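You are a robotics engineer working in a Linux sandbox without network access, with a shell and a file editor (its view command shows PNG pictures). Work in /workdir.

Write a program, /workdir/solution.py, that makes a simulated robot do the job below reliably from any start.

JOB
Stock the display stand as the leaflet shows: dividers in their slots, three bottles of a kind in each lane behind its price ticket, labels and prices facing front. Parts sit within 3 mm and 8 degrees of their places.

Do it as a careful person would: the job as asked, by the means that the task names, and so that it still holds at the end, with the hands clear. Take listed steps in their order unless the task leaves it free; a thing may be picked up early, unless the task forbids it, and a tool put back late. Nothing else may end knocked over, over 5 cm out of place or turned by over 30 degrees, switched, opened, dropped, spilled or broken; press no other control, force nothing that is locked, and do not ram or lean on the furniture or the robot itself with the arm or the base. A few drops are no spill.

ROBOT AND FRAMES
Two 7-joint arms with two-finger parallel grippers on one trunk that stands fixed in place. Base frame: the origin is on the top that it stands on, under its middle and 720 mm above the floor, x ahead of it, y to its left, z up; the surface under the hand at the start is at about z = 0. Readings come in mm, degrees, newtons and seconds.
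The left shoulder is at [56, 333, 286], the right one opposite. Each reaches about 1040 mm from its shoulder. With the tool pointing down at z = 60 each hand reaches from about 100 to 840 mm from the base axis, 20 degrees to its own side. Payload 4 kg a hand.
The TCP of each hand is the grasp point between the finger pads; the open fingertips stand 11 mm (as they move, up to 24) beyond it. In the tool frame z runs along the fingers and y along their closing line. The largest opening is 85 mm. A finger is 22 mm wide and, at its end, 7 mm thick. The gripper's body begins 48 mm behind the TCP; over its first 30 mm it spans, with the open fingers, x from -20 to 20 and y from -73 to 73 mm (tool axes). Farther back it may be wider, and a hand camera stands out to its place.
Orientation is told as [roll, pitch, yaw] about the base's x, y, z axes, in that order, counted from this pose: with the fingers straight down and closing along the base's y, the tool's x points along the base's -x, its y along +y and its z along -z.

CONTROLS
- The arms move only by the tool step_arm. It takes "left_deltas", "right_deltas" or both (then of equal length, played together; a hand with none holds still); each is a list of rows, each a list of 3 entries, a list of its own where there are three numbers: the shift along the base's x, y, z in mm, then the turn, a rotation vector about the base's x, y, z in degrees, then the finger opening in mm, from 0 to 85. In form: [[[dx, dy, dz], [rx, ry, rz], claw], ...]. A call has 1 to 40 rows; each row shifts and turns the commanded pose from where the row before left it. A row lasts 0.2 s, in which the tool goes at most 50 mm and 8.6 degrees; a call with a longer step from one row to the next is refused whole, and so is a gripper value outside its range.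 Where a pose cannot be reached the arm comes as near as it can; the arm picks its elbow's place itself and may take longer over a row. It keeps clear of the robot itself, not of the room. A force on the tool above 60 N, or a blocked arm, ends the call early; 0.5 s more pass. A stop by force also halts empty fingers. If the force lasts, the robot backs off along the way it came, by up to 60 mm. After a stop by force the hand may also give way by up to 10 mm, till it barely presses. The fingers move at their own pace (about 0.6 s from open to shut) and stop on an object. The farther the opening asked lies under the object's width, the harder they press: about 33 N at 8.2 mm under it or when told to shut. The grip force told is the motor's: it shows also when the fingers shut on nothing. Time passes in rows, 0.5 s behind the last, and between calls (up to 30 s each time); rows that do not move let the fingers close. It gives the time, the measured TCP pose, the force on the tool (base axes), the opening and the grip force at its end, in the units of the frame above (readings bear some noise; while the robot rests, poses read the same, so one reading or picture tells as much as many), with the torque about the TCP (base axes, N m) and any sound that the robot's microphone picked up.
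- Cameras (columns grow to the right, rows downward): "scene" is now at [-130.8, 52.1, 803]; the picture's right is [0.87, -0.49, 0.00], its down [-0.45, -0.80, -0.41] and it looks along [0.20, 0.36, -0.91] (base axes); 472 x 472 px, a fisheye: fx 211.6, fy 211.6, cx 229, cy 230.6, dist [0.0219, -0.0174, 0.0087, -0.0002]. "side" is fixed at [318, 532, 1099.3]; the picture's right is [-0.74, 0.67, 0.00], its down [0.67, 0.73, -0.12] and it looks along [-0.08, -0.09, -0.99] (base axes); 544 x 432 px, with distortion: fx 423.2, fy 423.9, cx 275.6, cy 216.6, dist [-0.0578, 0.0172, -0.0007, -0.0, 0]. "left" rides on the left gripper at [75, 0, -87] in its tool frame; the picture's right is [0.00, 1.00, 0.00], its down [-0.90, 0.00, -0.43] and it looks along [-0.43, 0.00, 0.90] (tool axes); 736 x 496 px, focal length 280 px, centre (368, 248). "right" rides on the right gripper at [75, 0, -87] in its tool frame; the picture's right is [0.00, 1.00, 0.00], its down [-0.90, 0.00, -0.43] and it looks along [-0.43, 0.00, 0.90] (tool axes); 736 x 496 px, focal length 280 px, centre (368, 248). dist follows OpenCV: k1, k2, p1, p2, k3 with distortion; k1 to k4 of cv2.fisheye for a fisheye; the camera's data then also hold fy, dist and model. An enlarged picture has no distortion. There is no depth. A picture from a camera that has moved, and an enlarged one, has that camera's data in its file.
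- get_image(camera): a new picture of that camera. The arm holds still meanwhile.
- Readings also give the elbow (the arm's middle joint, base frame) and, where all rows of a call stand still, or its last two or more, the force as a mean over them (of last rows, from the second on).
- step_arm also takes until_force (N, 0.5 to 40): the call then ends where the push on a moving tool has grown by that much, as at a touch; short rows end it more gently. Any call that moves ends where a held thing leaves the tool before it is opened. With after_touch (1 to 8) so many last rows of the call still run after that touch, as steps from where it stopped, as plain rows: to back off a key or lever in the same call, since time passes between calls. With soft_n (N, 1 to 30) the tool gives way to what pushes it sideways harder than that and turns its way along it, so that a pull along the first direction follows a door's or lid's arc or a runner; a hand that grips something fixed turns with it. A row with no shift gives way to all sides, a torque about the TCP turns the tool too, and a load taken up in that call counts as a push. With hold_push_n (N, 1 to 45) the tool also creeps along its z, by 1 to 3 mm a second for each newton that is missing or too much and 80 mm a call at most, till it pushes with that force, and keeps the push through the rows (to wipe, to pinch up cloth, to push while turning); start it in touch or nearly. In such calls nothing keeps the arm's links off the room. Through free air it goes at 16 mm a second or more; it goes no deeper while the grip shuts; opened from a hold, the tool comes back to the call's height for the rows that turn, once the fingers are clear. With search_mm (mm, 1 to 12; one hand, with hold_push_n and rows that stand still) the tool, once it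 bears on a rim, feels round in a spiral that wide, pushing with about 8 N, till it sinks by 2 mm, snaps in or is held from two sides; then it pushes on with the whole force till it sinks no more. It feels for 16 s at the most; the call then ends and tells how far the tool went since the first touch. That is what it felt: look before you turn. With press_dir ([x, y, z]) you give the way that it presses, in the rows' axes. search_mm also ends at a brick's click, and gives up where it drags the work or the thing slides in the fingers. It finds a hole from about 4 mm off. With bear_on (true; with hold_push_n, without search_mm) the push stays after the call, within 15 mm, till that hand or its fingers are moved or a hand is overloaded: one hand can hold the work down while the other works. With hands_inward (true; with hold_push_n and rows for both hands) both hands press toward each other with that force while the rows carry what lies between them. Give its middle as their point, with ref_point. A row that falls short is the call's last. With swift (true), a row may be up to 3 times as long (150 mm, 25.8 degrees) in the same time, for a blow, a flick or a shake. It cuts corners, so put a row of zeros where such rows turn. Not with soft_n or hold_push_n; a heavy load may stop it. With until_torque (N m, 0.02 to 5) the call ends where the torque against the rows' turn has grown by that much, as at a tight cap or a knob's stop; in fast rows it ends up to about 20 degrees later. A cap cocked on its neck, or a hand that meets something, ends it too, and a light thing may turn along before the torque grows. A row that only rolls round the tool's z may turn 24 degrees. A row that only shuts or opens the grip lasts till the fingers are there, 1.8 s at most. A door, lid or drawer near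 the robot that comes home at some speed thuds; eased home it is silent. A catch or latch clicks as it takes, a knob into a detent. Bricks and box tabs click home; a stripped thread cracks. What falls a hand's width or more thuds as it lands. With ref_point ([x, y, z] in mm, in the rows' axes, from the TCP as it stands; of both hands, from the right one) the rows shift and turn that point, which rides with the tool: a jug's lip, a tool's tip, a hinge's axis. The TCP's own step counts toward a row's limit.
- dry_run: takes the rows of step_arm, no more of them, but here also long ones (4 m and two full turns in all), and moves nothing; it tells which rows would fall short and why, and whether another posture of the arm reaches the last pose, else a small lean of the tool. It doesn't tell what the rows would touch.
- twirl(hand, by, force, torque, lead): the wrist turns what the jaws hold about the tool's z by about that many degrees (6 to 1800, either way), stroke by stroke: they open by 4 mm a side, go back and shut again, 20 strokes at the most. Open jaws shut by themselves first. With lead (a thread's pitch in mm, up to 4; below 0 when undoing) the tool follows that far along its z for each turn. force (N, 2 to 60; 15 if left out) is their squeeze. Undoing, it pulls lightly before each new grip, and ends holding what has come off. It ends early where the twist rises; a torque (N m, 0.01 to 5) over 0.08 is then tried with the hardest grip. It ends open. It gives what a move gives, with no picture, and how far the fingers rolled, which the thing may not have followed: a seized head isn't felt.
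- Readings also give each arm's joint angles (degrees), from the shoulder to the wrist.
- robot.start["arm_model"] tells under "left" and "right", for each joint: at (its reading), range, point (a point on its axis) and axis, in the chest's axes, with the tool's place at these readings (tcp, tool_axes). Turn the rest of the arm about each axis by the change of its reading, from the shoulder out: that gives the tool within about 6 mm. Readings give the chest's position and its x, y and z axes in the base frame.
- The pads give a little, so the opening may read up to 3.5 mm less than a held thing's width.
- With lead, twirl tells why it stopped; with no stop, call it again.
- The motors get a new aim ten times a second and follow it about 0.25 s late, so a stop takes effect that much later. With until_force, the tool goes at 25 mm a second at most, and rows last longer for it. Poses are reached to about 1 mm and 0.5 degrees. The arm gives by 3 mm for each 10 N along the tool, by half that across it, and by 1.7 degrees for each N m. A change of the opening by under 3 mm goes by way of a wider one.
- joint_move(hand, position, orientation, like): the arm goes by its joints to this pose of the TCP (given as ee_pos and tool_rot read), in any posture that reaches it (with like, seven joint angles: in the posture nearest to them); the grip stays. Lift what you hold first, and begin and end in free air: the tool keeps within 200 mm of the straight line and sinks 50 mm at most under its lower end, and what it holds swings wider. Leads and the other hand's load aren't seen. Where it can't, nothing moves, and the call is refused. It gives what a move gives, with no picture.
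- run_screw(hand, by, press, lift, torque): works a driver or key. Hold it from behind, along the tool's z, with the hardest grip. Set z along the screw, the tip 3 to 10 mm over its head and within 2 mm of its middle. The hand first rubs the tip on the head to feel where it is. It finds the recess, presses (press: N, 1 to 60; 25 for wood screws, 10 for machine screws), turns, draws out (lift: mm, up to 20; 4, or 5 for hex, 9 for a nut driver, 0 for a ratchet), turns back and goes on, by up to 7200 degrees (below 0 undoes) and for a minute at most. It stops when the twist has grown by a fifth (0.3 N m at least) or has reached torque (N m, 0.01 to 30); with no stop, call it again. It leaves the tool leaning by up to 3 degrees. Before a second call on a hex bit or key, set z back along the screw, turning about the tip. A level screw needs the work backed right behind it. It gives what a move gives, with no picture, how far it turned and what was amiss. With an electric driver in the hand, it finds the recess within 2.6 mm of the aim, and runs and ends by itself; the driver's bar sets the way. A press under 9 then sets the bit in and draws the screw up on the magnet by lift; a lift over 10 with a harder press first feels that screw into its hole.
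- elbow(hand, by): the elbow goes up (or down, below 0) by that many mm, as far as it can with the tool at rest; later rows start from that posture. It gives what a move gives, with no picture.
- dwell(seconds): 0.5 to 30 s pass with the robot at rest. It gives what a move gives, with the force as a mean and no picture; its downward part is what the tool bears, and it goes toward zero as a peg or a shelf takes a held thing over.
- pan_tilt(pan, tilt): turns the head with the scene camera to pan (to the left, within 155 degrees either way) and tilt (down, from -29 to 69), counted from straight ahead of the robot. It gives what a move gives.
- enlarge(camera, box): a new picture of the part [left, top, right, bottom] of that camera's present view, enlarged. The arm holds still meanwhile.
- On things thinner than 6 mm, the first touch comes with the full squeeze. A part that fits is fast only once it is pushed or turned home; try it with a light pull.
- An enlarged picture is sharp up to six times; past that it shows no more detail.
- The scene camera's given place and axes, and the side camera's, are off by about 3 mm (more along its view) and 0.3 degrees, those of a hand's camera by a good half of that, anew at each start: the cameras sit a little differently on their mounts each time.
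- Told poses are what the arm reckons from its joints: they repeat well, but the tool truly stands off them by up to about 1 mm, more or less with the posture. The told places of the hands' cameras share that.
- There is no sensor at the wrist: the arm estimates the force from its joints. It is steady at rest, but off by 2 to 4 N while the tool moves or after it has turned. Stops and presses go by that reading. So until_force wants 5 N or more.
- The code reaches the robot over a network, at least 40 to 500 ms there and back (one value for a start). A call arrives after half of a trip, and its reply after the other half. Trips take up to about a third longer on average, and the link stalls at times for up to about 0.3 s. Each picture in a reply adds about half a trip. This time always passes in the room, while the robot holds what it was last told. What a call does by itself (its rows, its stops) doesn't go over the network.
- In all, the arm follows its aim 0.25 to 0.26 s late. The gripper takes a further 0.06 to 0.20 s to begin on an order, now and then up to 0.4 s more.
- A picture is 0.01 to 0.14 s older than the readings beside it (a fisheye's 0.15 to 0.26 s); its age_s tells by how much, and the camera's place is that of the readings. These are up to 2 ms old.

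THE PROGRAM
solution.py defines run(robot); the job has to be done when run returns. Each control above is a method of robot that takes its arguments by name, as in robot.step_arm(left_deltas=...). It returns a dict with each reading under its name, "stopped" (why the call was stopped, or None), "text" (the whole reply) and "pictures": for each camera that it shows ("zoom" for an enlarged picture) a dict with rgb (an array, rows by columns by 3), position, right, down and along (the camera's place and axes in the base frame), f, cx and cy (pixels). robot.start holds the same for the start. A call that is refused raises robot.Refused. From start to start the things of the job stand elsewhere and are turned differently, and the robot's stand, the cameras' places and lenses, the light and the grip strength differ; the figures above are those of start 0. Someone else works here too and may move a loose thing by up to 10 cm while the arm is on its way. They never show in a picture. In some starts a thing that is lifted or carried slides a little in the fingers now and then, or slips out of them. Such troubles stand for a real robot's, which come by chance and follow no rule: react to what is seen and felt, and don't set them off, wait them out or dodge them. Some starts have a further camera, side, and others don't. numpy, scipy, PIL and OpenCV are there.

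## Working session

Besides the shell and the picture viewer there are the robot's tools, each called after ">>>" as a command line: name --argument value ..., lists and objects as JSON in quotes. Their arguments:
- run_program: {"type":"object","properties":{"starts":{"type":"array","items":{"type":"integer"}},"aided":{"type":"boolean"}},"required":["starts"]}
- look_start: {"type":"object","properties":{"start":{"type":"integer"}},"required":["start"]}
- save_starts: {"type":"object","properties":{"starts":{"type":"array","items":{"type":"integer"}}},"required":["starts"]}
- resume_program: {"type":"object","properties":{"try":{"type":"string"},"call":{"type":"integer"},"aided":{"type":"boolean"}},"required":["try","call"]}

Start 0 reads:
time_s: 0.0
left_ee_pos: [168.3, 662.6, 321.0]
left_tool_rot: [0.0, 0.1, -0.1]
left_contact_force: [0.0, 0.0, 0.0]
left_torque: [0.0, 0.0, 0.0]
left_width: 85.1
left_finger_force: 0.0
left_joint angles: [-51.2, 5.9, 23.4, 98.1, -2.3, 76.5, -104.9]
left_elbow: [83.9, 369.1, 704.1]
right_ee_pos: [373.7, 39.9, 265.6]
right_tool_rot: [0.0, 0.0, 0.0]
right_contact_force: [0.0, 0.0, 0.0]
right_torque: [0.0, 0.0, 0.0]
right_width: 85.1
right_finger_force: 0.1
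right_joint angles: [49.2, 25.9, -0.4, 80.6, 0.2, 73.5, 130.3]
right_elbow: [184.0, -194.2, 664.2]
chest position: [0.2, 0.2, 285.8]
chest axes: [[1.0, 0.0, 0.0], [0.0, 1.0, 0.0], [0.0, 0.0, 1.0]]
head pan, tilt: [60.7, 65.7]
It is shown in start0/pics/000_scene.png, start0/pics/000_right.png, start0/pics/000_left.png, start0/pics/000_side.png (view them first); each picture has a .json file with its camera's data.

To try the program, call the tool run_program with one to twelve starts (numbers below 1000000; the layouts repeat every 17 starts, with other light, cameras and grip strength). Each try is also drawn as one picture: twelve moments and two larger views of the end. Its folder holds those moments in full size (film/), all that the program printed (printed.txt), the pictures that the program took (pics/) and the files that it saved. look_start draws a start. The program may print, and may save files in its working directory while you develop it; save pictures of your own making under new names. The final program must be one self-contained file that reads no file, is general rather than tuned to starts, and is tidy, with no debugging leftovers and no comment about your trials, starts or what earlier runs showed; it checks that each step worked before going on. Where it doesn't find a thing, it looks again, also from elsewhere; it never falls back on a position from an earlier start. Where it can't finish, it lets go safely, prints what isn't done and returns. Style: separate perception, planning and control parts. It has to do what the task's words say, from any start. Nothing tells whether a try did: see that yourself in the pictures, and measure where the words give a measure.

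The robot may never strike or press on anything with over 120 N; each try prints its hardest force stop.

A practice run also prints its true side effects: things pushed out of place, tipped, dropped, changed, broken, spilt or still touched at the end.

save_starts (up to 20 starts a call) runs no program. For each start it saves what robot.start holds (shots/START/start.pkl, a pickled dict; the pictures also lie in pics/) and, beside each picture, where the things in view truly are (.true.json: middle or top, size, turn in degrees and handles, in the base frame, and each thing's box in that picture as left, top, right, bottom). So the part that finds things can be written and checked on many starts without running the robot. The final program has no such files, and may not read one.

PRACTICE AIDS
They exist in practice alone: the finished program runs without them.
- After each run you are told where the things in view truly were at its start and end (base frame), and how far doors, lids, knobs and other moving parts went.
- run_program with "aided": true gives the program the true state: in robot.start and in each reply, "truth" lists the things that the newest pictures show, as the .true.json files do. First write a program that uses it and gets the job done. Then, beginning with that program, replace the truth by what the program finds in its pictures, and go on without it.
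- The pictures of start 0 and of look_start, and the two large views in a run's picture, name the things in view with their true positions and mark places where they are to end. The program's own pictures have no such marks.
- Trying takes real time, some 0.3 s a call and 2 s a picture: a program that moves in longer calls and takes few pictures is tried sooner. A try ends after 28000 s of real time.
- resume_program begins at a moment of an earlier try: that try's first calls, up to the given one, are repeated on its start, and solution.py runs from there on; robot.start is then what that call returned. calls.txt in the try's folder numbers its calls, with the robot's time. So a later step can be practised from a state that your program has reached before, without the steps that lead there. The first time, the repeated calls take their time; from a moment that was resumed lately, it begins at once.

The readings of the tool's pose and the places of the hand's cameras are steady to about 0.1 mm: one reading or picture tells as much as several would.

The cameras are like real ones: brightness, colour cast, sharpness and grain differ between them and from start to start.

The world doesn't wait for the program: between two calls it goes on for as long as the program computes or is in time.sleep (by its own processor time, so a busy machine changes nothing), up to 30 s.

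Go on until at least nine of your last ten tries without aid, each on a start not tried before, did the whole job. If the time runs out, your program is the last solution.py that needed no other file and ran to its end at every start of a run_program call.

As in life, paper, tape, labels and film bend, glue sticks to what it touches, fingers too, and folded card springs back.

```bash
cd /workdir; ls -laR . | head -50; cat start0/pics/*.json; nproc; free -g; python3 -c "import cv2, scipy, numpy; print(cv2.__version__, scipy.__version__, numpy.__version__)"
```

```text
.:
total 16
drwxr-xr-x  4 agent agent 4096 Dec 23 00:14 .
drwxr-xr-x 22 root  root  4096 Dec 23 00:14 ..
drwxr-xr-x  2 agent agent 4096 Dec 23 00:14 pics
drwxr-xr-x  3 agent agent 4096 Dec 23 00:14 start0

./pics:
total 8
drwxr-xr-x 2 agent agent 4096 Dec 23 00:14 .
drwxr-xr-x 4 agent agent 4096 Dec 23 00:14 ..

./start0:
total 12
drwxr-xr-x 3 agent agent 4096 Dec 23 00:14 .
drwxr-xr-x 4 agent agent 4096 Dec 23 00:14 ..
drwxr-xr-x 2 agent agent 4096 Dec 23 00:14 pics

./start0/pics:
total 1772
drwxr-xr-x 2 agent agent   4096 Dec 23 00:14 .
drwxr-xr-x 3 agent agent   4096 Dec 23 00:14 ..
-rw-r--r-- 1 agent agent    191 Jan  1  1970 000_left.json
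-rw-r--r-- 1 agent agent 510768 Jan  1  1970 000_left.png
-rw-r--r-- 1 agent agent    191 Jan  1  1970 000_right.json
-rw-r--r-- 1 agent agent 547785 Jan  1  1970 000_right.png
-rw-r--r-- 1 agent agent    270 Jan  1  1970 000_scene.json
-rw-r--r-- 1 agent agent 325730 Jan  1  1970 000_scene.png
-rw-r--r-- 1 agent agent    272 Jan  1  1970 000_side.json
-rw-r--r-- 1 agent agent 397719 Jan  1  1970 000_side.png
{"position": [93.1, 662.1, 408.8], "right": [0.0014, 1.0, 0.0008], "down": [0.9037, -0.0017, 0.4282], "along": [0.4282, 0.0002, -0.9037], "f": 280.1, "cx": 368.0, "cy": 248.0, "age_s": 0.065}{"position": [299.3, 40.1, 353.1], "right": [-0.0007, 1.0, 0.0005], "down": [0.9029, 0.0004, 0.4299], "along": [0.4299, 0.0009, -0.9029], "f": 280.1, "cx": 368.0, "cy": 248.0, "age_s": 0.095}{"position": [-130.8, 52.1, 803.0], "right": [0.8722, -0.4891, 0.0], "down": [-0.4459, -0.7952, -0.411], "along": [0.201, 0.3585, -0.9116], "f": 211.6, "cx": 229.0, "cy": 230.6, "fy": 211.6, "dist": [0.0219, -0.0174, 0.0087, -0.0002], "model": "fisheye", "age_s": 0.177}{"position": [318.0, 532.0, 1099.3], "right": [-0.7395, 0.6732, 0.0], "down": [0.668, 0.7337, -0.1245], "along": [-0.0838, -0.0921, -0.9922], "f": 423.2, "cx": 275.6, "cy": 216.6, "fy": 423.9, "dist": [-0.0578, 0.0172, -0.0007, -0.0, 0], "model": "radial", "age_s": 0.078}2
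               total        used        free      shared  buff/cache   available
Mem:               3           0           3           0           0           3
Swap:              0           0           0
4.12.0 1.16.1 2.3.5
```

View /workdir/start0/pics/000_scene.png

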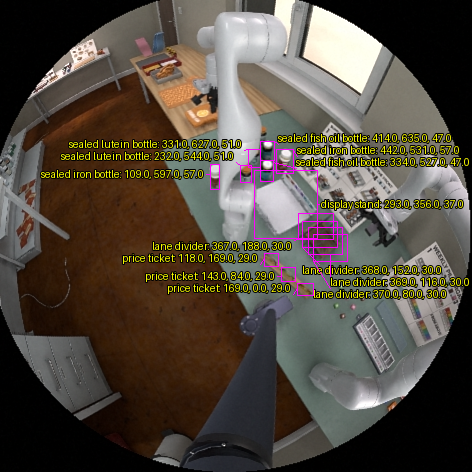

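View /workdir/start0/pics/000_right.png

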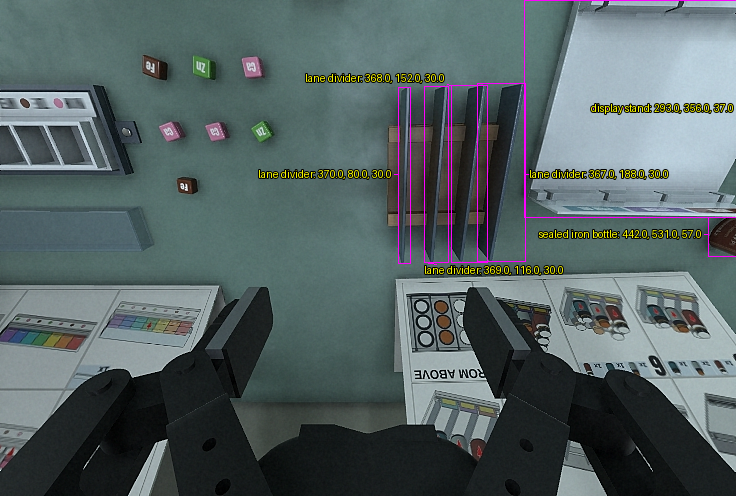

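View /workdir/start0/pics/000_left.png

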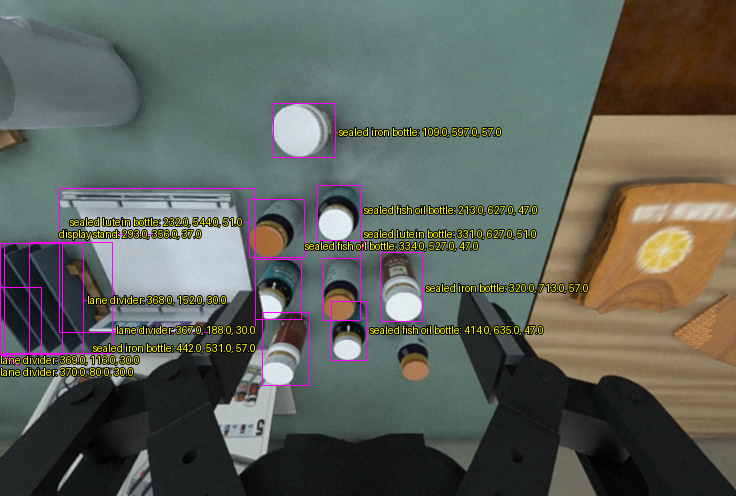

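View /workdir/start0/pics/000_side.png

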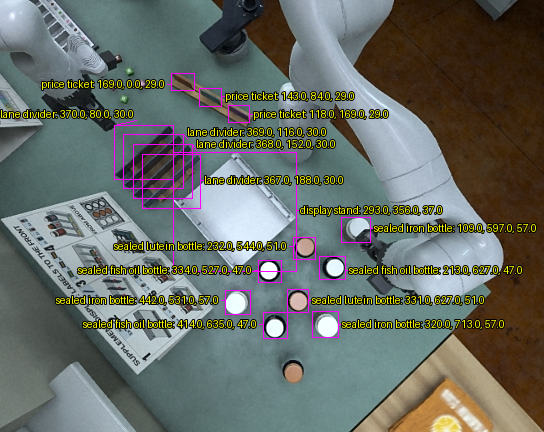

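>>> save_starts --starts '[0,1,2,3,4,5,6,7,8,9,10,11,12,13,14,15,16]'

```text
shots/0: start.pkl, pics/000_scene.true.json, pics/000_right.true.json, pics/000_left.true.json, pics/000_side.true.json
shots/1: start.pkl, pics/000_scene.true.json, pics/000_right.true.json, pics/000_left.true.json, pics/000_side.true.json
shots/2: start.pkl, pics/000_scene.true.json, pics/000_right.true.json, pics/000_left.true.json, pics/000_side.true.json
shots/3: start.pkl, pics/000_scene.true.json, pics/000_right.true.json, pics/000_left.true.json, pics/000_side.true.json
shots/4: start.pkl, pics/000_scene.true.json, pics/000_right.true.json, pics/000_left.true.json, pics/000_side.true.json
shots/5: start.pkl, pics/000_scene.true.json, pics/000_right.true.json, pics/000_left.true.json, pics/000_side.true.json
shots/6: start.pkl, pics/000_scene.true.json, pics/000_right.true.json, pics/000_left.true.json, pics/000_side.true.json
shots/7: start.pkl, pics/000_scene.true.json, pics/000_right.true.json, pics/000_left.true.json, pics/000_side.true.json
shots/8: start.pkl, pics/000_scene.true.json, pics/000_right.true.json, pics/000_left.true.json, pics/000_side.true.json
shots/9: start.pkl, pics/000_scene.true.json, pics/000_right.true.json, pics/000_left.true.json, pics/000_side.true.json
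shots/10: start.pkl, pics/000_scene.true.json, pics/000_right.true.json, pics/000_left.true.json, pics/000_side.true.json
shots/11: start.pkl, pics/000_scene.true.json, pics/000_right.true.json, pics/000_left.true.json, pics/000_side.true.json
shots/12: start.pkl, pics/000_scene.true.json, pics/000_right.true.json, pics/000_left.true.json, pics/000_side.true.json
shots/13: start.pkl, pics/000_scene.true.json, pics/000_right.true.json, pics/000_left.true.json, pics/000_side.true.json
shots/14: start.pkl, pics/000_scene.true.json, pics/000_right.true.json, pics/000_left.true.json, pics/000_side.true.json
shots/15: start.pkl, pics/000_scene.true.json, pics/000_right.true.json, pics/000_left.true.json, pics/000_side.true.json
shots/16: start.pkl, pics/000_scene.true.json, pics/000_right.true.json, pics/000_left.true.json, pics/000_side.true.json
```

```bash
cd /workdir; ls shots/0 shots/0/pics; cat shots/0/pics/000_side.true.json; python3 -c "
import pickle
s=pickle.load(open('shots/0/start.pkl','rb'))
for k,v in s.items():
    if k=='pictures':
        for c,p in v.items(): print(c,{a:(b if a!='rgb' else b.shape) for a,b in p.items()})
    else: print(k,':',v)
"
```

```text
shots/0:
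pics
start.pkl

shots/0/pics:
000_left.json
000_left.png
000_left.true.json
000_right.json
000_right.png
000_right.true.json
000_scene.json
000_scene.png
000_scene.true.json
000_side.json
000_side.png
000_side.true.json
{"time_s": 0.0, "things": [{"name": "display stand", "centre": [293.0, 356.0, 37.0], "size": [232.0, 204.0, 74.0], "yaw": -91.0, "tilt": 0, "foot_top_z": [0.0, 74.0], "box": [173, 152, 296, 271]}, {"name": "lane divider", "centre": [367.0, 188.0, 30.0], "size": [4.0, 189.0, 44.0], "yaw": -89.0, "tilt": 0, "foot_top_z": [8.0, 52.0], "box": [142, 154, 200, 208]}, {"name": "lane divider", "centre": [368.0, 152.0, 30.0], "size": [4.0, 189.0, 44.0], "yaw": -89.0, "tilt": 0, "foot_top_z": [8.0, 52.0], "box": [133, 144, 192, 198]}, {"name": "lane divider", "centre": [369.0, 116.0, 30.0], "size": [4.0, 189.0, 44.0], "yaw": -89.0, "tilt": 0, "foot_top_z": [8.0, 52.0], "box": [123, 134, 183, 188]}, {"name": "lane divider", "centre": [370.0, 80.0, 30.0], "size": [4.0, 189.0, 44.0], "yaw": -89.0, "tilt": 0, "foot_top_z": [8.0, 52.0], "box": [114, 125, 173, 179]}, {"name": "price ticket", "centre": [169.0, 0.0, 29.0], "size": [60.0, 2.0, 42.0], "yaw": -73.0, "tilt": 0, "foot_top_z": [8.0, 50.0], "box": [171, 73, 194, 90]}, {"name": "price ticket", "centre": [118.0, 169.0, 29.0], "size": [60.0, 2.0, 42.0], "yaw": -73.0, "tilt": 0, "foot_top_z": [8.0, 50.0], "box": [228, 105, 249, 122]}, {"name": "price ticket", "centre": [143.0, 84.0, 29.0], "size": [60.0, 2.0, 42.0], "yaw": -73.0, "tilt": 0, "foot_top_z": [8.0, 50.0], "box": [199, 88, 221, 106]}, {"name": "sealed lutein bottle", "centre": [232.0, 544.0, 51.0], "size": [51.0, 51.0, 101.0], "yaw": -58.0, "tilt": 0, "foot_top_z": [0.0, 101.0], "box": [293, 237, 315, 259]}, {"name": "sealed iron bottle", "centre": [109.0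, 597.0, 57.0], "size": [52.0, 52.0, 113.0], "yaw": -163.0, "tilt": 0, "foot_top_z": [0.0, 113.0], "box": [341, 217, 370, 242]}, {"name": "sealed fish oil bottle", "centre": [213.0, 627.0, 47.0], "size": [55.0, 55.0, 94.0], "yaw": -79.0, "tilt": 0, "foot_top_z": [0.0, 94.0], "box": [319, 256, 345, 279]}, {"name": "sealed fish oil bottle", "centre": [334.0, 527.0, 47.0], "size": [55.0, 55.0, 94.0], "yaw": -126.0, "tilt": 0, "foot_top_z": [0.0, 94.0], "box": [258, 260, 281, 282]}, {"name": "sealed lutein bottle", "centre": [331.0, 627.0, 51.0], "size": [51.0, 51.0, 101.0], "yaw": -29.0, "tilt": 0, "foot_top_z": [0.0, 101.0], "box": [287, 289, 308, 312]}, {"name": "sealed iron bottle", "centre": [320.0, 713.0, 57.0], "size": [52.0, 52.0, 113.0], "yaw": -82.0, "tilt": 0, "foot_top_z": [0.0, 113.0], "box": [312, 311, 338, 337]}, {"name": "sealed iron bottle", "centre": [442.0, 531.0, 57.0], "size": [52.0, 52.0, 113.0], "yaw": -27.0, "tilt": 0, "foot_top_z": [0.0, 113.0], "box": [225, 290, 250, 314]}, {"name": "sealed fish oil bottle", "centre": [414.0, 635.0, 47.0], "size": [55.0, 55.0, 94.0], "yaw": -176.0, "tilt": 0, "foot_top_z": [0.0, 94.0], "box": [263, 312, 287, 338]}]}stopped : None
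text : time_s: 0.0
left_ee_pos: [168.3, 662.6, 321.0]
left_tool_rot: [0.0, 0.1, -0.1]
left_contact_force: [0.0, 0.0, 0.0]
left_torque: [0.0, 0.0, 0.0]
left_width: 85.1
left_finger_force: 0.0
left_joint angles: [-51.2, 5.9, 23.4, 98.1, -2.3, 76.5, -104.9]
left_elbow: [83.9, 369.1, 704.1]
right_ee_pos: [373.7, 39.9, 265.6]
right_tool_rot: [0.0, 0.0, 0.0]
right_contact_force: [0.0, 0.0, 0.0]
right_torque: [0.0, 0.0, 0.0]
right_width: 85.1
right_finger_force: 0.1
right_joint angles: [49.2, 25.9, -0.4, 80.6, 0.2, 73.5, 130.3]
right_elbow: [184.0, -194.2, 664.2]
chest position: [0.2, 0.2, 285.8]
chest axes: [[1.0, 0.0, 0.0], [0.0, 1.0, 0.0], [0.0, 0.0, 1.0]]
head pan, tilt: [60.7, 65.7]
time_s : 0.0
left_ee_pos : [168.3, 662.6, 321.0]
left_tool_rot : [0.0, 0.1, -0.1]
left_contact_force : [0.0, 0.0, 0.0]
left_torque : [0.0, 0.0, 0.0]
left_width : 85.1
left_finger_force : 0.0
left_joint angles : [-51.2, 5.9, 23.4, 98.1, -2.3, 76.5, -104.9]
left_elbow : [83.9, 369.1, 704.1]
right_ee_pos : [373.7, 39.9, 265.6]
right_tool_rot : [0.0, 0.0, 0.0]
right_contact_force : [0.0, 0.0, 0.0]
right_torque : [0.0, 0.0, 0.0]
right_width : 85.1
right_finger_force : 0.1
right_joint angles : [49.2, 25.9, -0.4, 80.6, 0.2, 73.5, 130.3]
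right_elbow : [184.0, -194.2, 664.2]
chest position : [0.2, 0.2, 285.8]
chest axes : [[1.0, 0.0, 0.0], [0.0, 1.0, 0.0], [0.0, 0.0, 1.0]]
head pan, tilt : [60.7, 65.7]
scene {'position': array([-130.8,   52.1,  803. ]), 'right': array([ 0.8722, -0.4891,  0.    ]), 'down': array([-0.4459, -0.7952, -0.411 ]), 'along': array([ 0.201 ,  0.3585, -0.9116]), 'f': 211.6, 'cx': 229.0, 'cy': 230.6, 'fy': 211.6, 'dist': array([ 0.0219, -0.0174,  0.0087, -0.0002]), 'model': 'fisheye', 'age_s': 0.177, 'rgb': (472, 472, 3)}
right {'position': array([299.3,  40.1, 353.1]), 'right': array([-7.e-04,  1.e+00,  5.e-04]), 'down': array([9.029e-01, 4.000e-04, 4.299e-01]), 'along': array([ 4.299e-01,  9.000e-04, -9.029e-01]), 'f': 280.1, 'cx': 368.0, 'cy': 248.0, 'age_s': 0.095, 'rgb': (496, 736, 3)}
left {'position': array([ 93.1, 662.1, 408.8]), 'right': array([1.4e-03, 1.0e+00, 8.0e-04]), 'down': array([ 0.9037, -0.0017,  0.4282]), 'along': array([ 4.282e-01,  2.000e-04, -9.037e-01]), 'f': 280.1, 'cx': 368.0, 'cy': 248.0, 'age_s': 0.065, 'rgb': (496, 736, 3)}
side {'position': array([ 318. ,  532. , 1099.3]), 'right': array([-0.7395,  0.6732,  0.    ]), 'down': array([ 0.668 ,  0.7337, -0.1245]), 'along': array([-0.0838, -0.0921, -0.9922]), 'f': 423.2, 'cx': 275.6, 'cy': 216.6, 'fy': 423.9, 'dist': array([-0.0578,  0.0172, -0.0007, -0.    ,  0.    ]), 'model': 'radial', 'age_s': 0.078, 'rgb': (432, 544, 3)}
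arm_model : {'left': {'at': [-51.24, 5.85, 23.39, 98.15, -2.27, 76.53, -104.86], 'range': [[-175.0, 175.0], [-126.0, 126.0], [-175.0, 175.0], [2.0, 145.0], [-175.0, 175.0], [-117.0, 117.0], [-175.0, 175.0]], 'point': [[60.0, 330.0, -128.3], [55.8, 333.4, 0.0], [64.3, 354.1, 209.3], [83.8, 369.1, 418.3], [142.1, 563.2, 369.4], [168.8, 662.7, 344.7], [168.7, 662.6, 177.2]], 'axis': [[0.0, 0.0, -1.0], [-0.7798, 0.626, 0.0], [0.0638, 0.0795, 0.9948], [-0.9629, 0.2667, 0.0405], [0.2504, 0.9396, -0.2335], [-0.9662, 0.2579, 0.0019], [-0.0021, -0.0002, -1.0]], 'slides': [False, False, False, False, False, False, False], 'tcp': [168.4, 662.6, 35.2], 'tool_axes': [[-1.0, 0.0016, 0.0021], [0.0016, 1.0, -0.0002], [-0.0021, -0.0002, -1.0]]}, 'right': {'at': [49.25, 25.9, -0.44, 80.59, 0.2, 73.54, 130.34], 'range': [[-175.0, 175.0], [-126.0, 126.0], [-175.0, 175.0], [2.0, 145.0], [-175.0, 175.0], [-117.0, 117.0], [-175.0, 175.0]], 'point': [[60.0, -330.0, -128.3], [64.1, -333.5, 0.0], [128.9, -268.0, 189.3], [184.0, -194.3, 378.5], [308.4, -37.7, 319.4], [374.0, 39.8, 289.3], [373.8, 39.9, 121.9]], 'axis': [[0.0, 0.0, 1.0], [-0.7576, 0.6528, 0.0], [-0.2852, -0.3309, -0.8995], [-0.762, 0.6476, 0.0033], [-0.6202, -0.7313, 0.2838], [-0.7627, 0.6468, -0.0001], [0.0002, 0.0004, 1.0]], 'slides': [False, False, False, False, False, False, False], 'tcp': [373.8, 39.8, -20.2], 'tool_axes': [[-1.0, -0.0007, 0.0002], [-0.0007, 1.0, -0.0004], [-0.0002, -0.0004, -1.0]]}}
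```

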